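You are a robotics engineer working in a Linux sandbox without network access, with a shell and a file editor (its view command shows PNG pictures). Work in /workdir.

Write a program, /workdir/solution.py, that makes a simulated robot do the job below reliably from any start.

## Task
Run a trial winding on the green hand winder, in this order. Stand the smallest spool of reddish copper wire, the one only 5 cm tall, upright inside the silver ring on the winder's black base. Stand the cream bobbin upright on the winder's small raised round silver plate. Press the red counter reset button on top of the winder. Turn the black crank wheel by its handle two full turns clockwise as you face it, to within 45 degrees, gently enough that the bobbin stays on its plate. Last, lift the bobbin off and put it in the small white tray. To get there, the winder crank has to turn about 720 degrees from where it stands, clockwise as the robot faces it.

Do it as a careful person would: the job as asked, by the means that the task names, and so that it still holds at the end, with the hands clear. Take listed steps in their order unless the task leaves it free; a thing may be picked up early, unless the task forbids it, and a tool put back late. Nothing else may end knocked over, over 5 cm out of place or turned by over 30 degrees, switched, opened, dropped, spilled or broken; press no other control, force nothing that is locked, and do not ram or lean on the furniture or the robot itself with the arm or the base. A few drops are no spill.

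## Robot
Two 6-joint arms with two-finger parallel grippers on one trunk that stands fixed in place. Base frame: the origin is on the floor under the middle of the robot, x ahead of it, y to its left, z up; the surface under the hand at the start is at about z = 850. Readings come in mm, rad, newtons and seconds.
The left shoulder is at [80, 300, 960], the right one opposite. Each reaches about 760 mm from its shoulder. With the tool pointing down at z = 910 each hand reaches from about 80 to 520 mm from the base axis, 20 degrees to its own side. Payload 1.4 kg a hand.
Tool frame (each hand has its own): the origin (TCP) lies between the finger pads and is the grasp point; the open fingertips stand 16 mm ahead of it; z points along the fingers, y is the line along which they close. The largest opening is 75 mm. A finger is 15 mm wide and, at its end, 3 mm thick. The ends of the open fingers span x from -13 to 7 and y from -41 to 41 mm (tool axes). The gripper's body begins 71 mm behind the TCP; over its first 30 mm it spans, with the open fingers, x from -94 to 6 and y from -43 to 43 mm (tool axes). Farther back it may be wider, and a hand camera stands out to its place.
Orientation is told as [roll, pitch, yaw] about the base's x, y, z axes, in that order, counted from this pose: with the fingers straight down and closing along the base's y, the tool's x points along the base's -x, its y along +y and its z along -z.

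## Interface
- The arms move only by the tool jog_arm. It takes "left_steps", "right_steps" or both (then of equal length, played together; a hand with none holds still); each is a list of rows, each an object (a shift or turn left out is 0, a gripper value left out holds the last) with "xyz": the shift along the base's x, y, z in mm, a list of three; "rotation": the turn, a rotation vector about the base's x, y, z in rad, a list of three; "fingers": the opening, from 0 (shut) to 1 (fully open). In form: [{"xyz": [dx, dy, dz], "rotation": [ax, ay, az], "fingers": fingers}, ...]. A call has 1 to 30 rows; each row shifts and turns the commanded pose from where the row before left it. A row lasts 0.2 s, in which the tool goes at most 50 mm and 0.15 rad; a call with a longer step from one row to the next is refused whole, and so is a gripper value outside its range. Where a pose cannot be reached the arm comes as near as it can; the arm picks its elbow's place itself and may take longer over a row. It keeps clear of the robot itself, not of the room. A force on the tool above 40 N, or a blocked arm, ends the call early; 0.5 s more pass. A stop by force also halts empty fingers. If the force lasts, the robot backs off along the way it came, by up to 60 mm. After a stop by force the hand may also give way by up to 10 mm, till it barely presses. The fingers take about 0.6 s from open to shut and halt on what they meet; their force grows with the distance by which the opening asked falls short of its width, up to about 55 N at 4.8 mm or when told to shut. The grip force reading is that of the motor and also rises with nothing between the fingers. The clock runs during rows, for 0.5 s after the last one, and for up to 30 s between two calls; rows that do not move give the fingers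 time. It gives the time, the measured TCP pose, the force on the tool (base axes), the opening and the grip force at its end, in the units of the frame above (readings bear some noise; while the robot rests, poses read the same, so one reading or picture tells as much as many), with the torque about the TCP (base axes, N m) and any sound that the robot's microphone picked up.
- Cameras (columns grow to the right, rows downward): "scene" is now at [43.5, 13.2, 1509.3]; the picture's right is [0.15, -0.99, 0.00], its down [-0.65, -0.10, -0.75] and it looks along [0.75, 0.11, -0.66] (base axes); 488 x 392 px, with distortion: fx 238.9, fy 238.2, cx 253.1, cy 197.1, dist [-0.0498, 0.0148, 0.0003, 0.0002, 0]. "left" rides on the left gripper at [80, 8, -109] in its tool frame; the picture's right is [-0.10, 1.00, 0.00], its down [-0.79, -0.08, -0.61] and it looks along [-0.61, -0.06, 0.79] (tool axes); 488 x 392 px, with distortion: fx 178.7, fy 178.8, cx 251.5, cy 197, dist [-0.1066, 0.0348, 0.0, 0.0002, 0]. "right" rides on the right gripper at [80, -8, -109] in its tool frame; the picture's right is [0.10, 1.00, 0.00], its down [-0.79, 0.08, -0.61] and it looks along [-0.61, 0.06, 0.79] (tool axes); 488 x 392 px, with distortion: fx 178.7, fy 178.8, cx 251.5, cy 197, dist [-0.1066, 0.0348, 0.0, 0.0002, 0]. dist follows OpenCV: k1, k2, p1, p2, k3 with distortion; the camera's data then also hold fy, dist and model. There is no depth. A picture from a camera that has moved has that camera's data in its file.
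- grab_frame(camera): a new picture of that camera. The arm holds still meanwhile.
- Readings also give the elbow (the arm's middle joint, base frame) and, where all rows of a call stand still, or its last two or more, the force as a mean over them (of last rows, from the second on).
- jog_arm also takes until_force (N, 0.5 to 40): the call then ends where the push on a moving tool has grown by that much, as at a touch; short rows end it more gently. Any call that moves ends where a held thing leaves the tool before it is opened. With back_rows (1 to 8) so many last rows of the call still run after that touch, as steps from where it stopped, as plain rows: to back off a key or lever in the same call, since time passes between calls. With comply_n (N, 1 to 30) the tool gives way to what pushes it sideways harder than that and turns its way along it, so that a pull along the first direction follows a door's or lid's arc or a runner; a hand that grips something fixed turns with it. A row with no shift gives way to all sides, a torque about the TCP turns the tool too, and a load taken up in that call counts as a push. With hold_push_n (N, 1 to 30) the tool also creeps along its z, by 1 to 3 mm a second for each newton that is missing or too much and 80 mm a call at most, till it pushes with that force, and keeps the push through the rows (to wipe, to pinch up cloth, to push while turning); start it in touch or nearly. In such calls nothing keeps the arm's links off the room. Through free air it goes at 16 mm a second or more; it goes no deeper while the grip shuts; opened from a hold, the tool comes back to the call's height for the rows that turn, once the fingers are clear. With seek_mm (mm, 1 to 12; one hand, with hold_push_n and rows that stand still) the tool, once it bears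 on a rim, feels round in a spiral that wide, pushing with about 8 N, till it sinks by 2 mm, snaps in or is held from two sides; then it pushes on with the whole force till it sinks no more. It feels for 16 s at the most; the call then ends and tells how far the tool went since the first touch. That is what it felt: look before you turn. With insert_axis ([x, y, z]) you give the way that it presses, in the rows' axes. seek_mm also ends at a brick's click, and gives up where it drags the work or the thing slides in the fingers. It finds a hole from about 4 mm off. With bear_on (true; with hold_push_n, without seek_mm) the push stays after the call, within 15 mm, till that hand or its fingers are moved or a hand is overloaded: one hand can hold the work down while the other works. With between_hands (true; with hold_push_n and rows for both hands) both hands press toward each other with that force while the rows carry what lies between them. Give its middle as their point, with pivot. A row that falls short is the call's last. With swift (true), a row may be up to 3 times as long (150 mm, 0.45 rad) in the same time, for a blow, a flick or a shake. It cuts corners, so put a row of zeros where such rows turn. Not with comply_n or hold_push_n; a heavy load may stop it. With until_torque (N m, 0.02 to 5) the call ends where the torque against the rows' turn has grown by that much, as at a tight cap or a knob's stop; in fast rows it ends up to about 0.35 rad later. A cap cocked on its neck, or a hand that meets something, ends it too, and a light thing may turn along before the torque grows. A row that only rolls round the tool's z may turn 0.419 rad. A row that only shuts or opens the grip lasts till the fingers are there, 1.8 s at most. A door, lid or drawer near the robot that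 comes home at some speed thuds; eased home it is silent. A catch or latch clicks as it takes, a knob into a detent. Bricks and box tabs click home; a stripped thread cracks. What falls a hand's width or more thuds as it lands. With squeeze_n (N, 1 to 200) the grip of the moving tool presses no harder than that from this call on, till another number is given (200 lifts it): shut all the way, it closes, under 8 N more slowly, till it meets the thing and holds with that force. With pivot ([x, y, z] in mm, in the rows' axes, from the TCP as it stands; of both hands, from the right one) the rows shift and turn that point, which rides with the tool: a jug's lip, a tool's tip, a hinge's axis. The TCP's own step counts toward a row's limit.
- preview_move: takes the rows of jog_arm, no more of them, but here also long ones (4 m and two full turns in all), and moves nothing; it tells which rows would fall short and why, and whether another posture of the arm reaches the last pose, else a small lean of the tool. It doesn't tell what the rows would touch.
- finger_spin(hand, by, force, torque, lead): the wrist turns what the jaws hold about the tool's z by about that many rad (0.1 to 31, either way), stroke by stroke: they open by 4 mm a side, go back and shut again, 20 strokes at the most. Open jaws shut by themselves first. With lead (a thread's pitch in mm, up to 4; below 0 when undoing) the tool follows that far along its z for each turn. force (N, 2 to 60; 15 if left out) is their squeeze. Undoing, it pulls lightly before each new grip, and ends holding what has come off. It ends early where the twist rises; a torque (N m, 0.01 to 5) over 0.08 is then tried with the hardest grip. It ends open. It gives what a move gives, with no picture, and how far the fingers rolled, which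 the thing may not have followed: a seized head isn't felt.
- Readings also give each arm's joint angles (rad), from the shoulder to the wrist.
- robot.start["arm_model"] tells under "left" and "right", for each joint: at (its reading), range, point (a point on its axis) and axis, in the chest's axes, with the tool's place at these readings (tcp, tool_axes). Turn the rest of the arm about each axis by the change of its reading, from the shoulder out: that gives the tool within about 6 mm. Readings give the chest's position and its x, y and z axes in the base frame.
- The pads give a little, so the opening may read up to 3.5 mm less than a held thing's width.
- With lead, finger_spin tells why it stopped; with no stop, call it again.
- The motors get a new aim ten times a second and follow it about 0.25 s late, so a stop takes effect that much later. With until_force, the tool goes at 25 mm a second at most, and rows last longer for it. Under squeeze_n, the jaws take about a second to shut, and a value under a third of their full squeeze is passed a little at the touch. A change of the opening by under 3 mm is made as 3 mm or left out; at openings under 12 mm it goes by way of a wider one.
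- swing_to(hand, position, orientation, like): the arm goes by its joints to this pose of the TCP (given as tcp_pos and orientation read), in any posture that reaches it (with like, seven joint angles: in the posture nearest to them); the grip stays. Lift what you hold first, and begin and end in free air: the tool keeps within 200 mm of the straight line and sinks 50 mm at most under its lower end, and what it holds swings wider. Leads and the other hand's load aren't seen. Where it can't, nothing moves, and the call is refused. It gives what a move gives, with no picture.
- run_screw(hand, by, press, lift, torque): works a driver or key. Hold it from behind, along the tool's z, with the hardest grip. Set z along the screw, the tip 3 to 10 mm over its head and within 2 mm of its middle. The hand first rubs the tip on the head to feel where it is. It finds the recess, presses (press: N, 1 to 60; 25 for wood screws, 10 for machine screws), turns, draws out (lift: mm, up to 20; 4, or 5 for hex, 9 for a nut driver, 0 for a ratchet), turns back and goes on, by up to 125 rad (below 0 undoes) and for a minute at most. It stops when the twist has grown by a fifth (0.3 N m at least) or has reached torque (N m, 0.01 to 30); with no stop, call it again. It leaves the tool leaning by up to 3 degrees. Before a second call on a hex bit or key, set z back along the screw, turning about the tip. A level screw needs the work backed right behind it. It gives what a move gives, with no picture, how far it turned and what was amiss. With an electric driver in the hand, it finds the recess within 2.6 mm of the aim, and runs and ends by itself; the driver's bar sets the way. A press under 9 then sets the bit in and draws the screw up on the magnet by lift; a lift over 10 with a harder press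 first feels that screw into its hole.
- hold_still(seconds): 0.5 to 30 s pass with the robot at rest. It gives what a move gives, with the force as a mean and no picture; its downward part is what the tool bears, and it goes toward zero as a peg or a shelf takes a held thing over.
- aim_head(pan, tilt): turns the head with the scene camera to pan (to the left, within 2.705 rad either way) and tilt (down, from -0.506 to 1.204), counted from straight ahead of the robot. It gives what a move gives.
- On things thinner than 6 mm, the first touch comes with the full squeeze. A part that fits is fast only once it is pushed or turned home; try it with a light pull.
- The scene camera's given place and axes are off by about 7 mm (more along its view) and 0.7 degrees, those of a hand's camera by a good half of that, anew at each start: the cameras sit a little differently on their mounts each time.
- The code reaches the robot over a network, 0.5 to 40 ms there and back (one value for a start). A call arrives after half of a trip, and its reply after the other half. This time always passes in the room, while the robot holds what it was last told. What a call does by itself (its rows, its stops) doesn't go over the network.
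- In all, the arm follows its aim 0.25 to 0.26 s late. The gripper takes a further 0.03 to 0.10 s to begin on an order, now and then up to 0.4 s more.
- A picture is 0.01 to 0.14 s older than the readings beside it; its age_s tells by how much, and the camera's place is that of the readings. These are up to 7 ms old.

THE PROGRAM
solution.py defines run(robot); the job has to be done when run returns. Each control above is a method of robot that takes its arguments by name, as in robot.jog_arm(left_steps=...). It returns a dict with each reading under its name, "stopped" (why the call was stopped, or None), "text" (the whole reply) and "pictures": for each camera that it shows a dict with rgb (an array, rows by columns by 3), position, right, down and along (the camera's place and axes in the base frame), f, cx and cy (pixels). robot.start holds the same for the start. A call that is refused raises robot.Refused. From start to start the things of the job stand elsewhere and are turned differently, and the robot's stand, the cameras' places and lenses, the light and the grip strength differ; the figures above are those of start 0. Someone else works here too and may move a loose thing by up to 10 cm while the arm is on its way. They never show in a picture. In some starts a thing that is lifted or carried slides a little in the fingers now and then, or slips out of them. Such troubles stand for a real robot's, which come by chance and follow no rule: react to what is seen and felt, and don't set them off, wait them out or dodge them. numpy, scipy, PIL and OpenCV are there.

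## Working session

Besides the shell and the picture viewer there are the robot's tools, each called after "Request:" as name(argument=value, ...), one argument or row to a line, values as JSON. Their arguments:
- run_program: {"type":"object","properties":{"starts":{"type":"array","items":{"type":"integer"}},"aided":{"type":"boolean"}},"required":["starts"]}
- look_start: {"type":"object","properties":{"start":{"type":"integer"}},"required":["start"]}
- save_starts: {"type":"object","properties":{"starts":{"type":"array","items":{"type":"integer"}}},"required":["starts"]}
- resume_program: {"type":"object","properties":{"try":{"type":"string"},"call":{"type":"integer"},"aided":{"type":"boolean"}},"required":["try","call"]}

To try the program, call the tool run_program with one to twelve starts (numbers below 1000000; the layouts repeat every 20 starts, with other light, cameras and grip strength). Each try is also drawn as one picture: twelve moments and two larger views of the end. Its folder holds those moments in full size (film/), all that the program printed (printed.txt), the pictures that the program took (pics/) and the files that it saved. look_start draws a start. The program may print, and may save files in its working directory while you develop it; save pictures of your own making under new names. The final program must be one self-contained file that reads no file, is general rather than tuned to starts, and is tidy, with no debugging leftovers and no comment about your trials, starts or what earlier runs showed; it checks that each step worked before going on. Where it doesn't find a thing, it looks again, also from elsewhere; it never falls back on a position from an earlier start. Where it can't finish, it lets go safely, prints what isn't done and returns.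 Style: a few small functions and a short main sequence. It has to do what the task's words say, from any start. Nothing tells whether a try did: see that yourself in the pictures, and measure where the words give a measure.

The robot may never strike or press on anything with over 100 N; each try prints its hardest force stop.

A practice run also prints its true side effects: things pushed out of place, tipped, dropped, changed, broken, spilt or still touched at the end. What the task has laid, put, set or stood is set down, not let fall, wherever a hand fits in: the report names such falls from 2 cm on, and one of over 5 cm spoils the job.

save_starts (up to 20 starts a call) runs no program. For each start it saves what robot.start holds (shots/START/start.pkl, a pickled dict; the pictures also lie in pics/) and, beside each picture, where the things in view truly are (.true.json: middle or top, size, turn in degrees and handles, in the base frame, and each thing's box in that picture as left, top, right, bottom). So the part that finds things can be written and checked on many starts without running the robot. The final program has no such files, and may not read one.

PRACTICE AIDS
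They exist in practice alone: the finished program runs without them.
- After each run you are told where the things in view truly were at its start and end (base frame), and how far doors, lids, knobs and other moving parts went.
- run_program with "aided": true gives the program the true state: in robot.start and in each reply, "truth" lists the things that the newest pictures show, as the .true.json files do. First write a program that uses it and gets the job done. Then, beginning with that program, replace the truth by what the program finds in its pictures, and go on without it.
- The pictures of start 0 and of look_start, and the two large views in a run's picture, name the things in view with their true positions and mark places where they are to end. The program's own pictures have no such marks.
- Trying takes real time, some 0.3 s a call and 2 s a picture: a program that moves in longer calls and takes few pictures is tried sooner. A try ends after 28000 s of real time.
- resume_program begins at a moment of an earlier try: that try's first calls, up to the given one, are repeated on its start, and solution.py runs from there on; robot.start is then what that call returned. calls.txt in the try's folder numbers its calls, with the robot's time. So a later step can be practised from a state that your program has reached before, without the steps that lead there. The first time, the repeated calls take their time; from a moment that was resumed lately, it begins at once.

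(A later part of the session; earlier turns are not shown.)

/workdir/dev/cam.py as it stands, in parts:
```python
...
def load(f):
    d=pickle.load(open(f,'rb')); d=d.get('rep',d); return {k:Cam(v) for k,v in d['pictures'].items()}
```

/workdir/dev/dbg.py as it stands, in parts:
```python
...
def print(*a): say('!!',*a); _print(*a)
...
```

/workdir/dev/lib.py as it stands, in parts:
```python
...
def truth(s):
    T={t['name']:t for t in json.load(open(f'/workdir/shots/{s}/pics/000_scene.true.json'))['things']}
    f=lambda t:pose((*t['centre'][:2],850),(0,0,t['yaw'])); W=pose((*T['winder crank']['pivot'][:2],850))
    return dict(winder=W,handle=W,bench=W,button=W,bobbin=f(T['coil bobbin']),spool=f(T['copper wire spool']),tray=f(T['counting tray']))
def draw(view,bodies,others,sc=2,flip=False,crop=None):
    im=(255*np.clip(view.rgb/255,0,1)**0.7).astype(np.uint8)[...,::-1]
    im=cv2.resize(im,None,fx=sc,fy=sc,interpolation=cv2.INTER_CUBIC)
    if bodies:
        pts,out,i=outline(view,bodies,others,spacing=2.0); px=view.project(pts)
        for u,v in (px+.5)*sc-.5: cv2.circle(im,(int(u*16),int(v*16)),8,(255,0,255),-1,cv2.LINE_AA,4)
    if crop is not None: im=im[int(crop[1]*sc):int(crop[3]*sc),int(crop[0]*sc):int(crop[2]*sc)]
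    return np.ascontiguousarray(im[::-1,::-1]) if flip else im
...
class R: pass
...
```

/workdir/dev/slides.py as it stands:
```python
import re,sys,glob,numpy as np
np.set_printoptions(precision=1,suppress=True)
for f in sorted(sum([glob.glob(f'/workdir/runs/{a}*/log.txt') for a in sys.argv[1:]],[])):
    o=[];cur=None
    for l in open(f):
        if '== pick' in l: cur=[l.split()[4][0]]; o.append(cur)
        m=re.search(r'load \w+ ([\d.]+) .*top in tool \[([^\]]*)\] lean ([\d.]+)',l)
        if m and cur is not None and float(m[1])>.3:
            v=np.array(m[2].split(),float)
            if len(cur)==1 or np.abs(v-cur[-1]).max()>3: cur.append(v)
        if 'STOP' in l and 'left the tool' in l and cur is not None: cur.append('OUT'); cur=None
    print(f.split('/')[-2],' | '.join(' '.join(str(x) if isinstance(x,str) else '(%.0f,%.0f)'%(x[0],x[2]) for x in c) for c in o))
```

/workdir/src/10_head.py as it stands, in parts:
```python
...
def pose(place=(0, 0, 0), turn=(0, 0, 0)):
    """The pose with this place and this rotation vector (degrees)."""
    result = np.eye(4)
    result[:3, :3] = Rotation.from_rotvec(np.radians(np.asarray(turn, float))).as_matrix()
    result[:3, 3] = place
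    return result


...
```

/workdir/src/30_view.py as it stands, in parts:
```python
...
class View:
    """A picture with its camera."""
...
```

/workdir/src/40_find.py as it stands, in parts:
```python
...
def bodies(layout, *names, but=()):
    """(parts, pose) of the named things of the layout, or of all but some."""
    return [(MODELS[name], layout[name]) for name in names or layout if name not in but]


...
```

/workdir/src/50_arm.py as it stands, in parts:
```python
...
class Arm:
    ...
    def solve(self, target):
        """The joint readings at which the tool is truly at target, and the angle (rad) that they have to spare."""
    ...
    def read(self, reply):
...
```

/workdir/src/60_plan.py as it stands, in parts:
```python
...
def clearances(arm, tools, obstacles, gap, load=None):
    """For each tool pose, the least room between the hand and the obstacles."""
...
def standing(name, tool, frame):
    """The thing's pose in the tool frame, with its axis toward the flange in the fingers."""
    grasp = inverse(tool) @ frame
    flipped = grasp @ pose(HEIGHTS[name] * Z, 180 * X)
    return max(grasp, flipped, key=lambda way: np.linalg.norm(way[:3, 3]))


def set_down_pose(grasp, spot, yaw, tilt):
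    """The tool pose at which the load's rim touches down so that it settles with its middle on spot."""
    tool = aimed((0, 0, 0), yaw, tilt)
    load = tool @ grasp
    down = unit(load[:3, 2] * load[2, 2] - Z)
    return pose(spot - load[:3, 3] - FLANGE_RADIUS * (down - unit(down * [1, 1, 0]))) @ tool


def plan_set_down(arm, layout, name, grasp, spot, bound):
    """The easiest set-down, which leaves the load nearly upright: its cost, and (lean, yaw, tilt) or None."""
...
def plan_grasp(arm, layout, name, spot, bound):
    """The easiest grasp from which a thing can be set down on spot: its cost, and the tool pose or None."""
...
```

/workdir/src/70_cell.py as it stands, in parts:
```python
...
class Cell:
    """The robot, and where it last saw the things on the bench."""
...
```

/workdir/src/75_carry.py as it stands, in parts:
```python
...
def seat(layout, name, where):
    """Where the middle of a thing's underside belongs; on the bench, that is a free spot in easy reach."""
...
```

Request:
run_program(
  starts=[49,52,53,54,55,56],
  aided=true,
)

```text
start 49: the program ran to its end; ended at 469 s after 267 calls; force stops 0; side effects: none; picture: runs/026_start49/film.png
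truly, at the start (base frame, mm): copper wire spool middle [451.0, -171.0, 875.0], turned 79.0 degrees; spool stand top [740.0, -185.0, 862.0], turned -90.0 degrees; coil bobbin middle [451.0, -88.0, 872.0], turned 148.0 degrees; winder plate top [730.0, -20.0, 912.0], turned -90.0 degrees; winder crank middle [622.0, 144.0, 945.0], turned to 0.0 degrees (shut 0.0, open 360.0); counting tray middle [446.0, 55.0, 867.0], turned 101.0 degrees; winding card middle [510.0, 460.0, 850.0], its own corners [[400.0, 526.0, 850.0], [410.0, 379.0, 850.0], [620.0, 394.0, 850.0], [610.0, 541.0, 850.0]], 100% lying open; damp stator middle [550.0, -663.0, 886.0], turned -90.0 degrees; winding spindle middle [730.0, -20.0, 908.0], turned to 0.0 degrees (shut 0.0, open 360.0)
truly, at the end (base frame, mm): copper wire spool middle [737.0, -188.0, 887.0], turned 87.0 degrees; spool stand top [740.0, -185.0, 862.0], turned -90.0 degrees; coil bobbin middle [451.0, 54.0, 877.0], turned 134.0 degrees; winder plate top [730.0, -20.0, 912.0], turned -126.0 degrees; winder crank middle [622.0, 144.0, 945.0], turned to 715.5 degrees (shut 0.0, open 360.0); counting tray middle [446.0, 55.0, 867.0], turned 101.0 degrees; winding card middle [510.0, 460.0, 850.0], its own corners [[400.0, 526.0, 850.0], [410.0, 379.0, 850.0], [620.0, 394.0, 850.0], [610.0, 541.0, 850.0]], 100% lying open; damp stator middle [550.0, -663.0, 886.0], turned -90.0 degrees; stator middle [550.0, -813.0, 886.0], turned -90.0 degrees; bobbins drawer middle [549.0, -700.0, 708.0], slid to 0.0 (shut 0.0, open 390.0)
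truly, parts that move: winder crank turns from 0 (shut) to 360 (open) degrees: 0 at the start, 0 to 715.5 on the way, 715.5 at the end; winding spindle turns from 0 (shut) to 360 (open) degrees: 0 at the start, 0 to 5723.8 on the way, 5723.8 at the end; bobbins drawer slides from 0 (shut) to 390 (open) mm: 0 at the start, 0 to 0 on the way, 0 at the end; counter reset button slides from 0 (shut) to 4 (open) mm: -0 at the start, -0 to 3.5 on the way, -0 at the end

start 52: the program ran to its end; ended at 446 s after 259 calls; force stops 0; side effects: none; picture: runs/026_start52/film.png
truly, at the start (base frame, mm): copper wire spool middle [549.0, -135.0, 875.0], turned 41.0 degrees; spool stand top [690.0, -185.0, 862.0], turned -90.0 degrees; coil bobbin middle [497.0, 33.0, 872.0], turned -79.0 degrees; winder plate top [680.0, -20.0, 912.0], turned -90.0 degrees; winder crank middle [572.0, 144.0, 945.0], turned to 0.0 degrees (shut 0.0, open 360.0); counting tray middle [364.0, -26.0, 867.0], turned -20.0 degrees; winding card middle [460.0, 460.0, 850.0], its own corners [[350.0, 526.0, 850.0], [360.0, 379.0, 850.0], [570.0, 394.0, 850.0], [560.0, 541.0, 850.0]], 100% lying open; damp stator middle [500.0, -595.0, 886.0], turned -90.0 degrees; winding spindle middle [680.0, -20.0, 908.0], turned to 0.0 degrees (shut 0.0, open 360.0)
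truly, at the end (base frame, mm): copper wire spool middle [691.0, -185.0, 887.0], turned 33.0 degrees; spool stand top [690.0, -185.0, 862.0], turned -90.0 degrees; coil bobbin middle [373.0, -28.0, 877.0], turned -119.0 degrees; winder plate top [680.0, -20.0, 912.0], turned -130.0 degrees; winder crank middle [572.0, 144.0, 946.0], turned to 715.1 degrees (shut 0.0, open 360.0); counting tray middle [364.0, -26.0, 867.0], turned -20.0 degrees; winding card middle [460.0, 460.0, 850.0], its own corners [[350.0, 526.0, 850.0], [360.0, 379.0, 850.0], [570.0, 394.0, 850.0], [560.0, 541.0, 850.0]], 100% lying open; damp stator middle [500.0, -595.0, 886.0], turned -90.0 degrees; stator middle [500.0, -745.0, 886.0], turned -90.0 degrees; bobbins drawer middle [499.0, -700.0, 708.0], slid to 0.0 (shut 0.0, open 390.0)
truly, parts that move: winder crank turns from 0 (shut) to 360 (open) degrees: 0 at the start, 0 to 715.1 on the way, 715.1 at the end; winding spindle turns from 0 (shut) to 360 (open) degrees: 0 at the start, 0 to 5720.8 on the way, 5720.4 at the end; bobbins drawer slides from 0 (shut) to 390 (open) mm: 0 at the start, 0 to 0 on the way, 0 at the end; counter reset button slides from 0 (shut) to 4 (open) mm: -0 at the start, -0 to 3.5 on the way, -0 at the end

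start 53: the program ran to its end; ended at 478 s after 258 calls; force stops 0; side effects: none; picture: runs/026_start53/film.png
truly, at the start (base frame, mm): copper wire spool middle [506.0, -305.0, 875.0], turned -116.0 degrees; spool stand top [690.0, -85.0, 862.0], turned -90.0 degrees; coil bobbin middle [469.0, 7.0, 872.0], turned 112.0 degrees; winder plate top [680.0, 80.0, 912.0], turned -90.0 degrees; winder crank middle [572.0, 244.0, 945.0], turned to 0.0 degrees (shut 0.0, open 360.0); counting tray middle [441.0, -128.0, 867.0], turned 178.0 degrees; bobbins drawer middle [499.0, -600.0, 708.0], slid to 0.0 (shut 0.0, open 390.0); damp stator middle [500.0, -729.0, 886.0], turned -90.0 degrees; winding card middle [460.0, 560.0, 850.0], its own corners [[350.0, 626.0, 850.0], [360.0, 479.0, 850.0], [570.0, 494.0, 850.0], [560.0, 641.0, 850.0]], 100% lying open; wedges drawer middle [499.0, -600.0, 573.0], slid to 0.0 (shut 0.0, open 390.0); winding spindle middle [680.0, 80.0, 908.0], turned to 0.0 degrees (shut 0.0, open 360.0); stator middle [500.0, -879.0, 886.0], turned -90.0 degrees
truly, at the end (base frame, mm): copper wire spool middle [688.0, -85.0, 887.0], turned -95.0 degrees; spool stand top [690.0, -85.0, 862.0], turned -90.0 degrees; coil bobbin middle [439.0, -125.0, 877.0], turned 71.0 degrees; winder plate top [680.0, 80.0, 912.0], turned -110.0 degrees; winder crank middle [572.0, 244.0, 945.0], turned to 717.5 degrees (shut 0.0, open 360.0); counting tray middle [441.0, -128.0, 867.0], turned 178.0 degrees; winding card middle [460.0, 560.0, 850.0], its own corners [[350.0, 626.0, 850.0], [360.0, 479.0, 850.0], [570.0, 494.0, 850.0], [560.0, 641.0, 850.0]], 100% lying open; damp stator middle [500.0, -729.0, 886.0],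 turned -90.0 degrees; bobbins drawer middle [499.0, -600.0, 708.0], slid to 0.0 (shut 0.0, open 390.0); stator middle [500.0, -879.0, 886.0], turned -90.0 degrees
truly, parts that move: winder crank turns from 0 (shut) to 360 (open) degrees: 0 at the start, 0 to 717.5 on the way, 717.5 at the end; bobbins drawer slides from 0 (shut) to 390 (open) mm: 0 at the start, 0 to 0 on the way, 0 at the end; wedges drawer slides from 0 (shut) to 390 (open) mm: 0 at the start, 0 to 0 on the way, 0 at the end; winding spindle turns from 0 (shut) to 360 (open) degrees: 0 at the start, 0 to 5739.6 on the way, 5739.6 at the end; counter reset button slides from 0 (shut) to 4 (open) mm: -0 at the start, -0 to 3.5 on the way, -0 at the end

start 54: the program ran to its end; ended at 517 s after 310 calls; force stops 0; side effects: none; picture: runs/026_start54/film.png
truly, at the start (base frame, mm): copper wire spool middle [552.0, -436.0, 875.0], turned 116.0 degrees; spool stand top [690.0, -235.0, 862.0], turned -90.0 degrees; coil bobbin middle [493.0, -22.0, 872.0], turned -91.0 degrees; winder plate top [680.0, -70.0, 912.0], turned -90.0 degrees; counter reset button middle [650.0, 45.0, 1047.0], slid to -0.0 (shut 0.0, open 4.0); winder crank middle [572.0, 94.0, 945.0], turned to 0.0 degrees (shut 0.0, open 360.0); counting tray middle [389.0, -233.0, 867.0], turned 34.0 degrees; winding card middle [460.0, 410.0, 850.0], its own corners [[350.0, 476.0, 850.0], [360.0, 329.0, 850.0], [570.0, 344.0, 850.0], [560.0, 491.0, 850.0]], 100% lying open; bobbins drawer middle [499.0, -750.0, 708.0], slid to 0.0 (shut 0.0, open 390.0); damp stator middle [500.0, -832.0, 886.0], turned -90.0 degrees; wedges drawer middle [499.0, -750.0, 573.0], slid to 0.0 (shut 0.0, open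 390.0)
truly, at the end (base frame, mm): copper wire spool middle [692.0, -235.0, 887.0], turned 136.0 degrees; spool stand top [690.0, -235.0, 862.0], turned -90.0 degrees; coil bobbin middle [396.0, -234.0, 877.0], turned 161.0 degrees; winder plate top [680.0, -70.0, 912.0], turned -132.0 degrees; counter reset button middle [650.0, 45.0, 1047.0], slid to -0.0 (shut 0.0, open 4.0); winder crank middle [572.0, 94.0, 946.0], turned to 714.7 degrees (shut 0.0, open 360.0); counting tray middle [389.0, -233.0, 867.0], turned 33.0 degrees; winding card middle [460.0, 410.0, 850.0], its own corners [[350.0, 476.0, 850.0], [360.0, 329.0, 850.0], [570.0, 344.0, 850.0], [560.0, 491.0, 850.0]], 100% lying open; damp stator middle [500.0, -832.0, 886.0], turned -90.0 degrees; bobbins drawer middle [499.0, -750.0, 708.0], slid to 0.0 (shut 0.0, open 390.0)
truly, parts that move: counter reset button slides from 0 (shut) to 4 (open) mm: -0 at the start, -0 to 3.5 on the way, -0 at the end; winder crank turns from 0 (shut) to 360 (open) degrees: 0 at the start, 0 to 714.7 on the way, 714.7 at the end; bobbins drawer slides from 0 (shut) to 390 (open) mm: 0 at the start, 0 to 0 on the way, 0 at the end; wedges drawer slides from 0 (shut) to 390 (open) mm: 0 at the start, 0 to 0 on the way, 0 at the end; winding spindle turns from 0 (shut) to 360 (open) degrees: 0 at the start, -0.2 to 5717.9 on the way, 5717.9 at the end
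Trouble: stopped in row 4 (right hand): the held thing left the tool; the commanded pose is now the measured one
Trouble: stopped in row 4 (right hand): the held thing left the tool; the commanded pose is now the measured one

start 55: the program ran to its end; ended at 455 s after 263 calls; force stops 0; side effects: none; picture: runs/026_start55/film.png
truly, at the start (base frame, mm): copper wire spool middle [582.0, -393.0, 875.0], turned 100.0 degrees; spool stand top [740.0, -235.0, 862.0], turned -90.0 degrees; coil bobbin middle [519.0, -84.0, 872.0], turned -18.0 degrees; winder plate top [730.0, -70.0, 912.0], turned -90.0 degrees; winder crank middle [622.0, 94.0, 945.0], turned to 0.0 degrees (shut 0.0, open 360.0); counting tray middle [435.0, -312.0, 867.0], turned 9.0 degrees; winding card middle [510.0, 410.0, 850.0], its own corners [[400.0, 476.0, 850.0], [410.0, 329.0, 850.0], [620.0, 344.0, 850.0], [610.0, 491.0, 850.0]], 100% lying open; bobbins drawer middle [549.0, -750.0, 708.0], slid to 0.0 (shut 0.0, open 390.0); damp stator middle [550.0, -876.0, 886.0], turned -90.0 degrees; wedges drawer middle [549.0, -750.0, 573.0], slid to 0.0 (shut 0.0, open 390.0)
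truly, at the end (base frame, mm): copper wire spool middle [742.0, -234.0, 887.0], turned 108.0 degrees; spool stand top [740.0, -235.0, 862.0], turned -90.0 degrees; coil bobbin middle [437.0, -313.0, 877.0], turned -85.0 degrees; winder plate top [730.0, -70.0, 912.0], turned -87.0 degrees; winder crank middle [622.0, 94.0, 945.0], turned to 720.4 degrees (shut 0.0, open 360.0); counting tray middle [435.0, -312.0, 867.0], turned 9.0 degrees; winding card middle [510.0, 410.0, 850.0], its own corners [[400.0, 476.0, 850.0], [410.0, 329.0, 850.0], [620.0, 344.0, 850.0], [610.0, 491.0, 850.0]], 100% lying open
truly, parts that move: winder crank turns from 0 (shut) to 360 (open) degrees: 0 at the start, 0 to 720.4 on the way, 720.4 at the end; bobbins drawer slides from 0 (shut) to 390 (open) mm: 0 at the start, 0 to 0 on the way, 0 at the end; wedges drawer slides from 0 (shut) to 390 (open) mm: 0 at the start, 0 to 0 on the way, 0 at the end; winding spindle turns from 0 (shut) to 360 (open) degrees: 0 at the start, 0 to 5763.3 on the way, 5763.1 at the end; counter reset button slides from 0 (shut) to 4 (open) mm: -0 at the start, -0 to 3.5 on the way, -0 at the end

start 56: the program ran to its end; ended at 146 s after 84 calls; force stops 0; side effects: spool s1 tipped; spool s1 was dropped, not set down; copper wire spool was let fall 6 cm into its place; picture: runs/026_start56/film.png
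truly, at the start (base frame, mm): copper wire spool middle [539.0, 23.0, 875.0], turned -157.0 degrees; spool stand top [740.0, -135.0, 862.0], turned -90.0 degrees; coil bobbin middle [530.0, 108.0, 872.0], turned 98.0 degrees; winder plate top [730.0, 30.0, 912.0], turned -90.0 degrees; winder crank middle [622.0, 194.0, 945.0], turned to 0.0 degrees (shut 0.0, open 360.0); counting tray middle [392.0, 111.0, 867.0], turned -90.0 degrees; winding card middle [510.0, 510.0, 850.0], its own corners [[400.0, 576.0, 850.0], [410.0, 429.0, 850.0], [620.0, 444.0, 850.0], [610.0, 591.0, 850.0]], 100% lying open; damp stator middle [550.0, -578.0, 886.0], turned -90.0 degrees; bobbins drawer middle [549.0, -650.0, 708.0], slid to 0.0 (shut 0.0, open 390.0); winding spindle middle [730.0, 30.0, 908.0], turned to 0.0 degrees (shut 0.0, open 360.0)
truly, at the end (base frame, mm): copper wire spool middle [763.0, -144.0, 890.0], turned -136.0 degrees; spool stand top [740.0, -135.0, 862.0], turned -90.0 degrees; coil bobbin middle [530.0, 108.0, 872.0], turned 98.0 degrees; winder plate top [730.0, 30.0, 912.0], turned -90.0 degrees; winder crank middle [622.0, 194.0, 945.0], turned to 0.0 degrees (shut 0.0, open 360.0); counting tray middle [392.0, 111.0, 867.0], turned -90.0 degrees; winding card middle [510.0, 510.0, 850.0], its own corners [[400.0, 576.0, 850.0], [410.0, 429.0, 850.0], [620.0, 444.0, 850.0], [610.0, 591.0, 850.0]], 100% lying open; damp stator middle [550.0, -578.0, 886.0], turned -90.0 degrees; stator middle [550.0, -728.0, 886.0], turned -90.0 degrees; bobbins drawer middle [549.0, -650.0, 708.0], slid to 0.0 (shut 0.0, open 390.0)
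truly, parts that move: winder crank turns from 0 (shut) to 360 (open) degrees: 0 at the start, 0 to 0 on the way, 0 at the end; bobbins drawer slides from 0 (shut) to 390 (open) mm: 0 at the start, 0 to 0 on the way, 0 at the end; winding spindle turns from 0 (shut) to 360 (open) degrees: 0 at the start, 0 to 0 on the way, 0 at the end; counter reset button slides from 0 (shut) to 4 (open) mm: -0 at the start, -0 to -0 on the way, -0 at the end
Trouble: stopped in row 21 (right hand): the held thing left the tool; the commanded pose is now the measured one
Trouble: no hand can take the spool
Trouble: no hand can take the spool
Trouble: no hand can take the spool
Trouble: no hand can take the spool
Trouble: no hand can take the spool
Trouble: no hand can take the spool
Trouble: no hand can take the spool
Trouble: no hand can take the spool
Trouble: no hand can take the spool
Trouble: no hand can take the spool
Trouble: no hand can take the spool
Not done: stand the spool in the ring; stand the bobbin on the plate; press the reset button; turn the crank twice; put the bobbin in the tray
```

```bash
cd /workdir; sed -n 8,45p runs/026_start56/log.txt | cut -c1-180; python3 dev/slides.py 023 024 025 026; grep -n -B3 -A3 "STOP" runs/026_start54/log.txt | cut -c1-170
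```

```text
[5 12s] == deliver spool ring
[5 12s] == pick spool ring
[9 25s] mount right True [-2.1 -0.2  4.8]
[12 28s] look right 0.53 tool [ 442.4  -39.1 1071.3] [27.2 57.5  0.8] corr [-8.4 -1.8 -5.2] [ 0.6  1.5 -0.3]
[14 29s] look right 0.53 tool [ 442.3  -38.9 1071.3] [27.1 57.5  0.8] corr [-0.1  0.2  0. ] [-0. -0. -0.]
[18 35s] head (-0.1, 0.85) True
[18 35s]    locate tray True [388.9 113.4 867.6] lean 0 err [-2.5 -0.2  0.6] tilt 0 (n18)
[18 35s]    locate bobbin True [524.4 108.1 877.5] lean 90 err [-4.9 -2.1  5.5] tilt 0 (n18)
[20 36s] look right 0.48 tool [497.1  -4.2 952.2] [34.1 60.8  0.4] corr [ 0.5 -2.5 -0.6] [-0.   0.3 -0.2]
[20 36s]    see spool 0.53 242 shift [-0.6 -1.8 -0.2] lean 0.2 err [-1.8 -1.8 -0.2] tilt 0 (n20)
[23 40s] look right 0.52 tool [528.6  19.6 917.6] [33.7 61.  -0.1] corr [-2.7 -1.7  0.3] [-0.  -0.1 -0.5]
[23 40s]    see spool 0.62 290 shift [-3.9  1.3  0.3] lean 1.1 err [-5.7 -0.6  0.2] tilt 0 (n23)
[26 42s] look right 0.48 tool [531.6  23.6 895.3] [34.1 60.8 -0.2] corr [ 1.1  2.5 -0.7] [-0.2 -0.  -0.2]
[26 42s]    see spool 0.57 327 shift [ 2.6  2.1 -1.1] lean 0.5 err [-3.1  1.5 -0.9] tilt 0 (n26)
[29 47s] == set_down right ring
[31 48s] look right 0.49 tool [530.7  24.  925.6] [34.8 60.8 -0.1] corr [-3.1  1.2 -2.1] [0.  0.1 0.7]
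[31 48s]    load spool 0.59 342 gap 55.4 top in tool [-4.6  0.7  3. ] lean 0.2 err [-3.9  1.2 -0.3] tilt 0 (n31)
[32 54s] STOP stopped in row 21 (right hand): the held thing left the tool; the commanded pose is now the measured one
[32 54s] !! Trouble: stopped in row 21 (right hand): the held thing left the tool; the commanded pose is now the measured one
[32 54s] == free_hands
[39 68s] head (-0.1, 0.85) True
[39 68s]    locate tray True [388.9 113.4 867.6] lean 0 err [-2.5 -0.2  0.6] tilt 0 (n39)
[39 68s]    find spool 0.42 lean 90
[39 68s]    locate spool True [ 782.4 -171.6  889.4] lean 90 err [ 20.8 -29.   -0.6] tilt 90 (n39)
[39 68s]    locate bobbin True [524.4 108.1 877.5] lean 90 err [-4.9 -2.1  5.5] tilt 0 (n39)
[39 68s] == deliver spool ring
[42 77s] look right 0.50 tool [ 702.7 -187.   986.5] [ 9.6 69.1  0.8] corr [ 6.2 -0.4  4.3] [ 0.8 -0.4 -0.4]
[42 77s]    find spool 0.56 lean 90
[42 77s]    inspect spool False [ 762.9 -142.2  889.5] lean 90 head 133 err [ 1.2  0.2 -0.5] tilt 90 (n42)
[42 77s] == pick spool ring
[42 77s] !! Trouble: no hand can take the spool
[42 77s] == free_hands
[48 91s] head (-0.1, 0.85) True
[48 91s]    locate tray True [388.9 113.4 867.6] lean 0 err [-2.5 -0.2  0.6] tilt 0 (n48)
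[48 91s]    locate spool True [ 762.9 -142.2  889.5] lean 90 err [ 1.2  0.2 -0.5] tilt 90 (n48)
[48 91s]    locate bobbin True [524.4 108.1 877.5] lean 90 err [-4.9 -2.1  5.5] tilt 0 (n48)
[48 91s] == deliver spool ring
[48 91s] == pick spool ring
023_start11 s (-5,4) | b (-7,2) | b (-2,3)
023_start18 s (-2,3) OUT | s (-3,6) | b (-3,3) (1,4) | b (-4,4)
023_start20 s (-2,5) | b (-6,4) | b (-8,1)
023_start21 s (-4,4) (1,5) | b (-6,5) | b (-8,3) | b (-4,1)
023_start22 s (-6,5) | b (-4,3) | b (-8,2)
023_start25 s (-4,5) | b (-4,2) | b (-13,2)
023_start26 s (-3,5) | b (-6,3) | b (-0,3)
023_start27 s (-4,4) | b (-3,2) | b (-6,1)
024_start28 s (-4,5) | b (-3,3) | b (-8,2)
024_start29 s (-6,3) | b | b (-5,6) | b (1,4)
024_start30 s (-3,2) | b (-3,4) | b (-5,-0)
024_start31 s (-6,5) | b (-6,5) | b (-6,-0)
024_start32 s (-5,5) | b (-6,3) | b (-4,2)
024_start33 s (-3,3) | b (-4,2) | b (-3,3)
024_start34 s | s (-4,2) | b (-2,4) | b (-1,3)
024_start35 s (-4,3) (-0,6) | b (-4,4) | b (-0,3)
024_start36 s (-3,4) | b (-6,4) | b (-1,1) (0,-2)
024_start37 s (-5,4) | b (-4,3) | b (-5,1)
024_start38 s (-0,3) | b (-4,4) | b (-1,2)
024_start39 s (-6,5) | b (-7,4) | b (-6,1)
025_start36 s (-3,3) | b (-6,4) | b (-4,0)
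025_start40 s (-5,4) | b | b (-4,4) | b (-7,2)
025_start41 s (-5,5) | b (-3,3) | b (-9,1)
025_start42 s (-5,6) | b (-5,3) | b (2,4)
025_start44 s (-4,4) | b (-6,4) | b (-8,2)
025_start45 s (-4,1) | b (-6,4) | b (-8,4)
025_start46 s (-4,3) | b (-5,3) | b (-8,1)
025_start47 s (-4,3) | b (-3,3) | b (-6,1) (-14,11)
025_start48 s (-4,6) | b (-7,3) | b (-7,2)
025_start49 s (-5,3) (-2,2) | b (-6,4) | b OUT
025_start50 s (-4,3) | b (-3,2) | b (-4,2)
025_start51 s | s (-5,4) | b (-4,4) | b (-4,-0)
026_start49 s (-4,3) | b (-5,5) | b (1,6)
026_start52 s (-4,3) | b (-5,2) | b (-5,1) (-9,7) (-6,2)
026_start53 s (-4,4) | b (-6,5) | b (-4,0)
026_start54 s OUT | s OUT | s (-4,3) | b (-2,2) | b (-8,-0)
026_start55 s (-3,3) (3,6) | b (-4,4) | b (-4,1)
026_start56 s (-5,3) OUT | s | s | s | s | s | s | s | s | s | s | s
19-[23 39s]    see spool 0.51 425 shift [-3.3 -3.6 -0.1] lean 0.7 err [-4.5 -3.9  1.3] tilt 0 (n23)
20-[26 42s] look right 0.61 tool [ 550.5 -439.3  896.1] [-15.3  61.    0.1] corr [-1.3 -0.5 -1. ] [0.  0.1 0. ]
21-[26 42s]    see spool 0.62 430 shift [-1.  -0.8 -0.5] lean 0.3 err [-5.5 -4.7  0.8] tilt 0 (n26)
22:[29 46s] STOP stopped in row 4 (right hand): the held thing left the tool; the commanded pose is now the measured one
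23-[29 46s] !! Trouble: stopped in row 4 (right hand): the held thing left the tool; the commanded pose is now the measured one
24-[29 46s] == free_hands
25-[35 58s] head (-0.1, 0.85) True
--
40-[47 74s]    see spool 0.52 435 shift [-2.4 -1.9  0.2] lean 1.0 err [-6.4 -4.1  1.8] tilt 0 (n47)
41-[50 77s] look right 0.00 tool [ 550.3 -437.   895.6] [-14.7  60.4   0. ] corr [-0.1 -0.  -0.1] [ 0.1 -0.   0.1]
42-[50 77s]    see spool 0.61 422 shift [ 1.2  1.9 -0.5] lean 0.4 err [-5.2 -2.2  1.3] tilt 0 (n50)
43:[54 82s] STOP stopped in row 4 (right hand): the held thing left the tool; the commanded pose is now the measured one
44-[54 82s] !! Trouble: stopped in row 4 (right hand): the held thing left the tool; the commanded pose is now the measured one
45-[54 82s] == free_hands
46-[60 94s] head (-0.1, 0.85) True
```

View /workdir/runs/026_start56/film.png

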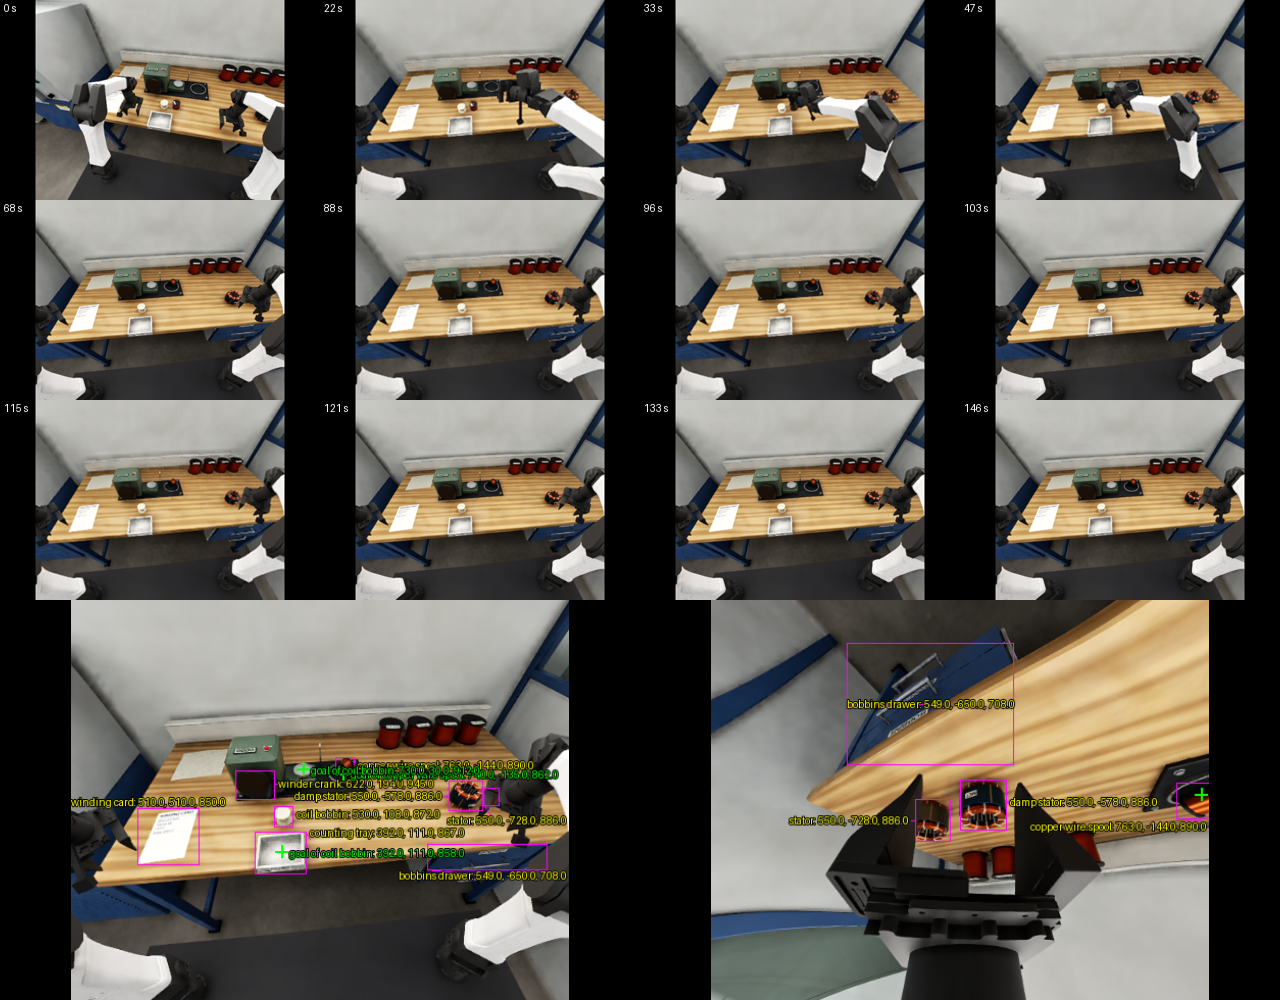

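```bash
cd /workdir; cat dev/t7.py; cat > dev/t9.py <<'E'
exec(open('/workdir/dev/lib.py').read())
PINCH=np.array(eval(sys.argv[1]),float)
rows=[]
for s in [0,1,2,4,5,6,7,8,9,10,11,12,13,14,15,16,17,18,19]:
    r=R(); r.start=pickle.load(open(f'/workdir/shots/{s}/start.pkl','rb')); c=Cell(r); L=c.layout=truth(s); out=[]
    for name,where in(('spool','ring'),('bobbin','plate'),('bobbin','tray')):
        best=(50,None,None)
        for arm in c.arms:
            cost,tool=plan_grasp(arm,L,name,seat(L,name,where),best[0])
            if tool is not None: best=(cost,tool,arm)
        cost,tool,arm=best
        if tool is None: out.append('   none   ')
        else:
            g=standing(name,tool,L[name]); _,p=plan_set_down(arm,L,name,g,seat(L,name,where),np.inf)
            T=set_down_pose(g,seat(L,name,where),*p[1:])
            cl=[clearances(arm,[t],bodies(L,but=[name]),75)[0] for t in(tool,T)]; sp=[arm.solve(t)[1] for t in(tool,T)]
            out.append('%s c%2.0f tilt %2.0f lean %2d cl %2.0f %2.0f sp %.2f %.2f'%(arm.side[0],cost,np.degrees(np.arccos(-tool[2,2])),p[0],*cl,*sp))
        L[name]=pose(seat(L,name,where))
    print('%2d'%s,' | '.join(out),flush=True)
E
(python3 dev/t9.py "(-3.5,0,3)" > /tmp/p1.txt &  python3 dev/t9.py "(-10,0,-4)" > /tmp/p2.txt; wait); cat /tmp/p1.txt; echo; cat /tmp/p2.txt
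```

```text
exec(open('/workdir/dev/lib.py').read())
exec(open('/workdir/dev/dbg.py').read().split('_LOG=')[0])
from multiprocessing import Pool
if len(sys.argv)>1: PINCH[:]=eval(sys.argv[1])
def job(s):
    r=R(); r.start=pickle.load(open(f'/workdir/shots/{s}/start.pkl','rb')); L=truth(s); c=Cell(r); c.layout=L; t=time.time()
    for a in c.arms: a.calibrated=True
    o='%2d'%s
    for name,where in(('spool','ring'),('bobbin','plate'),('bobbin','tray')):
        o+=' |'; spot=seat(L,name,where)
        a,T=choose_grasp(c,name,where); g=standing(name,T,L[name]); cost,q=plan_set_down(a,L,name,g,spot,np.inf); ob=bodies(L,but=[name])
        o+=' %s %3.0f/%2.0f r%2.0f s%.2f'%(a.side[0],*yt(T)[:2],min(99,clearances(a,[T],ob,75)[0]),min(.99,a.solve(T)[1]))
        if q:
            T=set_down_pose(g,spot,*q[1:]); o+=' >%2d %3.0f/%2.0f r%2.0f s%.2f'%(*q,min(99,clearances(a,[T],ob,75)[0]),min(.99,a.solve(T)[1]))
        else: o+=' -------- relay ------'
        L[name]=pose(spot)
    return o+' %.0fs'%(time.time()-t)
with Pool(2) as p: print('\n'.join(p.map(job,[s for s in range(20) if s!=3])))
 0 r c 0 tilt 58 lean  0 cl  9 20 sp 0.73 0.69 | r c12 tilt 58 lean  9 cl 11 27 sp 0.93 0.42 | r c11 tilt 70 lean  9 cl 23 15 sp 0.46 0.31
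 1 r c 0 tilt 61 lean  0 cl 10 10 sp 0.40 0.77 | r c 1 tilt 55 lean  0 cl 11 22 sp 0.52 0.78 | r c 6 tilt 58 lean  0 cl 22  8 sp 0.66 0.32
 2 r c 0 tilt 58 lean  0 cl  9 20 sp 0.47 0.53 | l c21 tilt 58 lean 18 cl 11 20 sp 1.10 0.41 | l c19 tilt 76 lean 12 cl  7  9 sp 0.40 0.72
 4 r c 0 tilt 61 lean  0 cl 10 10 sp 0.40 0.69 | r c 0 tilt 55 lean  0 cl 11 22 sp 0.66 0.48 | r c 7 tilt 64 lean  3 cl 22 13 sp 0.55 0.41
 5 r c 1 tilt 58 lean  0 cl 17 20 sp 0.99 0.44 | r c22 tilt 58 lean 21 cl 10 21 sp 0.64 0.47 | l c19 tilt 76 lean 12 cl  7  9 sp 0.40 0.74
 6 r c 0 tilt 61 lean  0 cl 10 10 sp 0.50 0.68 | r c 1 tilt 55 lean  0 cl 10 22 sp 0.80 0.47 | r c 4 tilt 61 lean  0 cl 22 10 sp 0.43 0.30
 7 r c 0 tilt 58 lean  0 cl 17 20 sp 0.34 0.94 | l c 3 tilt 58 lean  0 cl 11 13 sp 0.68 0.46 | l c 8 tilt 67 lean  6 cl 15 10 sp 0.52 0.97
 8 r c 2 tilt 58 lean  0 cl  9 20 sp 0.88 0.63 | r c15 tilt 58 lean 15 cl 11 29 sp 1.09 0.48 | r c15 tilt 76 lean 12 cl 17  9 sp 0.45 0.30
 9 r c 0 tilt 55 lean  0 cl 12 20 sp 0.30 0.51 | r c15 tilt 58 lean 15 cl 11 29 sp 0.36 0.48 | r c12 tilt 76 lean 12 cl 17  9 sp 0.45 0.68
10 r c 0 tilt 61 lean  0 cl 10 10 sp 0.38 0.58 | l c 3 tilt 58 lean  0 cl 11 19 sp 0.78 0.45 | l c 9 tilt 64 lean  3 cl 15 10 sp 0.40 1.02
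11 r c 0 tilt 43 lean  0 cl 20 19 sp 0.96 0.52 | r c 1 tilt 55 lean  0 cl  9 22 sp 1.02 0.48 | r c 7 tilt 64 lean  3 cl 22 13 sp 0.55 0.38
12 r c 0 tilt 61 lean  0 cl 10 10 sp 0.64 0.69 | r c 1 tilt 55 lean  0 cl 11 22 sp 0.92 0.47 | r c 5 tilt 61 lean  0 cl 22  9 sp 0.43 0.31
13 r c 0 tilt 52 lean  0 cl 32  9 sp 0.49 0.64 | l c 1 tilt 58 lean  0 cl 11 17 sp 0.62 0.70 | l c 3 tilt 58 lean  0 cl 11  9 sp 0.47 0.98
14 r c 0 tilt 61 lean  0 cl 10 10 sp 0.61 0.74 | r c 0 tilt 58 lean  0 cl 11 22 sp 0.67 0.75 | r c 6 tilt 61 lean  0 cl 22  8 sp 0.63 0.35
15 r c 1 tilt 58 lean  0 cl 17 20 sp 0.80 0.69 | r c10 tilt 58 lean  9 cl 11 27 sp 0.64 0.42 | r c12 tilt 70 lean  9 cl 23 13 sp 0.46 0.31
16 r c 0 tilt 58 lean  0 cl 17 20 sp 1.01 0.53 | r c21 tilt 58 lean 21 cl 11 21 sp 0.98 0.47 | l c22 tilt 76 lean 12 cl  7  9 sp 0.40 0.30
17 r c 0 tilt 52 lean  0 cl 30 20 sp 0.33 0.76 | l c 6 tilt 58 lean  0 cl 11 17 sp 0.31 0.43 | l c 8 tilt 67 lean  6 cl 15 14 sp 0.52 0.44
18 r c 5 tilt 52 lean  0 cl 19  9 sp 0.53 0.37 | r c15 tilt 58 lean 15 cl 10 29 sp 0.97 0.48 | r c15 tilt 76 lean 12 cl 17  9 sp 0.45 0.65
19 r c 0 tilt 46 lean  0 cl 12 19 sp 0.81 0.53 | l c 1 tilt 58 lean  0 cl 11 10 sp 0.49 0.54 | l c10 tilt 67 lean  6 cl 15  9 sp 0.52 0.70

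 0 r c 0 tilt 52 lean  0 cl 15 10 sp 0.84 0.48 | r c14 tilt 55 lean 12 cl  9 19 sp 0.98 0.43 | r c14 tilt 70 lean 12 cl 15 14 sp 0.43 0.29
 1 r c 0 tilt 55 lean  0 cl 15 10 sp 0.50 1.01 | r c 1 tilt 49 lean  0 cl 16 12 sp 0.62 0.59 | r c 7 tilt 58 lean  3 cl 13 12 sp 0.67 0.30
 2 r c 8 tilt 55 lean  0 cl  7 10 sp 0.52 0.39 | l c24 tilt 55 lean 21 cl  9 20 sp 1.08 0.40 | l c24 tilt 79 lean 18 cl  8  9 sp 0.43 0.52
 4 r c 0 tilt 55 lean  0 cl 15 10 sp 0.50 0.94 | r c 4 tilt 55 lean  0 cl  9 12 sp 0.88 0.46 | r c 8 tilt 61 lean  3 cl 13 10 sp 0.43 0.41
 5 r c 3 tilt 55 lean  0 cl 15 10 sp 1.05 0.40 | r c25 tilt 55 lean 24 cl  9 18 sp 0.54 0.45 | l c22 tilt 79 lean 18 cl  8  9 sp 0.43 0.82
 6 r c 0 tilt 55 lean  0 cl 15 10 sp 0.60 0.93 | r c 4 tilt 55 lean  0 cl  9 12 sp 1.10 0.48 | r c 7 tilt 61 lean  3 cl 13 10 sp 0.43 0.32
 7 r c 0 tilt 55 lean  0 cl 15 10 sp 0.38 0.86 | l c 6 tilt 55 lean  0 cl  9 12 sp 0.74 0.40 | l c13 tilt 64 lean  6 cl 14 10 sp 0.40 1.07
 8 r c 2 tilt 55 lean  0 cl 14 10 sp 0.93 0.50 | r c18 tilt 55 lean 18 cl  9 22 sp 1.02 0.47 | r c20 tilt 76 lean 15 cl  9  8 sp 0.40 0.33
 9 r c 1 tilt 55 lean  0 cl  9 10 sp 0.32 0.50 | r c18 tilt 55 lean 18 cl  9 22 sp 0.41 0.47 | r c17 tilt 76 lean 15 cl  9  8 sp 0.40 0.75
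10 r c 0 tilt 55 lean  0 cl 15 10 sp 0.48 0.86 | l c11 tilt 55 lean  9 cl  9 15 sp 0.83 0.46 | l c13 tilt 67 lean  9 cl 14 10 sp 0.51 1.04
11 r c 0 tilt 43 lean  0 cl 10 10 sp 0.94 0.55 | r c 3 tilt 55 lean  0 cl  9 12 sp 1.07 0.45 | r c 7 tilt 61 lean  3 cl 13 10 sp 0.43 0.29
12 r c 0 tilt 55 lean  0 cl 15 10 sp 0.74 0.92 | r c 3 tilt 55 lean  0 cl  9 12 sp 1.07 0.49 | r c 6 tilt 61 lean  3 cl 13 10 sp 0.43 0.32
13 r c 1 tilt 55 lean  0 cl 15 10 sp 0.42 0.73 | l c 2 tilt 55 lean  0 cl  9 11 sp 0.67 0.56 | l c 4 tilt 58 lean  3 cl 11  9 sp 0.48 1.06
14 r c 0 tilt 55 lean  0 cl 15 10 sp 0.72 0.98 | r c 0 tilt 55 lean  0 cl  9 12 sp 0.73 0.64 | r c 7 tilt 58 lean  3 cl 13 12 sp 0.52 0.33
15 r c 1 tilt 55 lean  0 cl  9 10 sp 0.82 0.59 | r c12 tilt 55 lean 12 cl  9 19 sp 0.69 0.43 | r c15 tilt 70 lean 12 cl 15  9 sp 0.44 0.35
16 r c 1 tilt 55 lean  0 cl 15 10 sp 1.07 0.41 | r c24 tilt 55 lean 24 cl  9 18 sp 0.90 0.45 | l c26 tilt 79 lean 18 cl  8  9 sp 0.43 0.34
17 r c 0 tilt 52 lean  0 cl 21 10 sp 0.31 0.77 | l c12 tilt 55 lean  9 cl  9 15 sp 0.32 0.46 | l c11 tilt 67 lean  9 cl 14 13 sp 0.51 0.50
18 r c14 tilt 58 lean  6 cl  8  8 sp 0.41 0.41 | r c19 tilt 55 lean 18 cl  9 22 sp 1.03 0.47 | r c21 tilt 76 lean 15 cl  9  8 sp 0.40 0.80
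19 r c 1 tilt 52 lean  0 cl 11 10 sp 0.71 0.77 | l c11 tilt 55 lean  9 cl  9 15 sp 0.54 0.46 | r c15 tilt 67 lean  9 cl 14 13 sp 0.40 0.32
```

```bash
cd /workdir; cat > dev/v2.py <<'E'
exec(open('/workdir/dev/lib.py').read())
ims=[]
for a in sys.argv[1:]:
    r,n=a.split(':'); d=pickle.load(open(f'/workdir/runs/{r}/look{int(n):03d}.pkl','rb'))
    v=View(d['pic']); v.rgb=255*(np.clip(v.rgb,0,255)/255)**0.6
    ims.append(draw(v,None,None,3,True,(110,120,390,340)))
cv2.imwrite('/workdir/dev/a.png',np.hstack(ims))
E
python3 dev/v2.py 026_start56:31 026_start56:12
```

```text
(no output)
```

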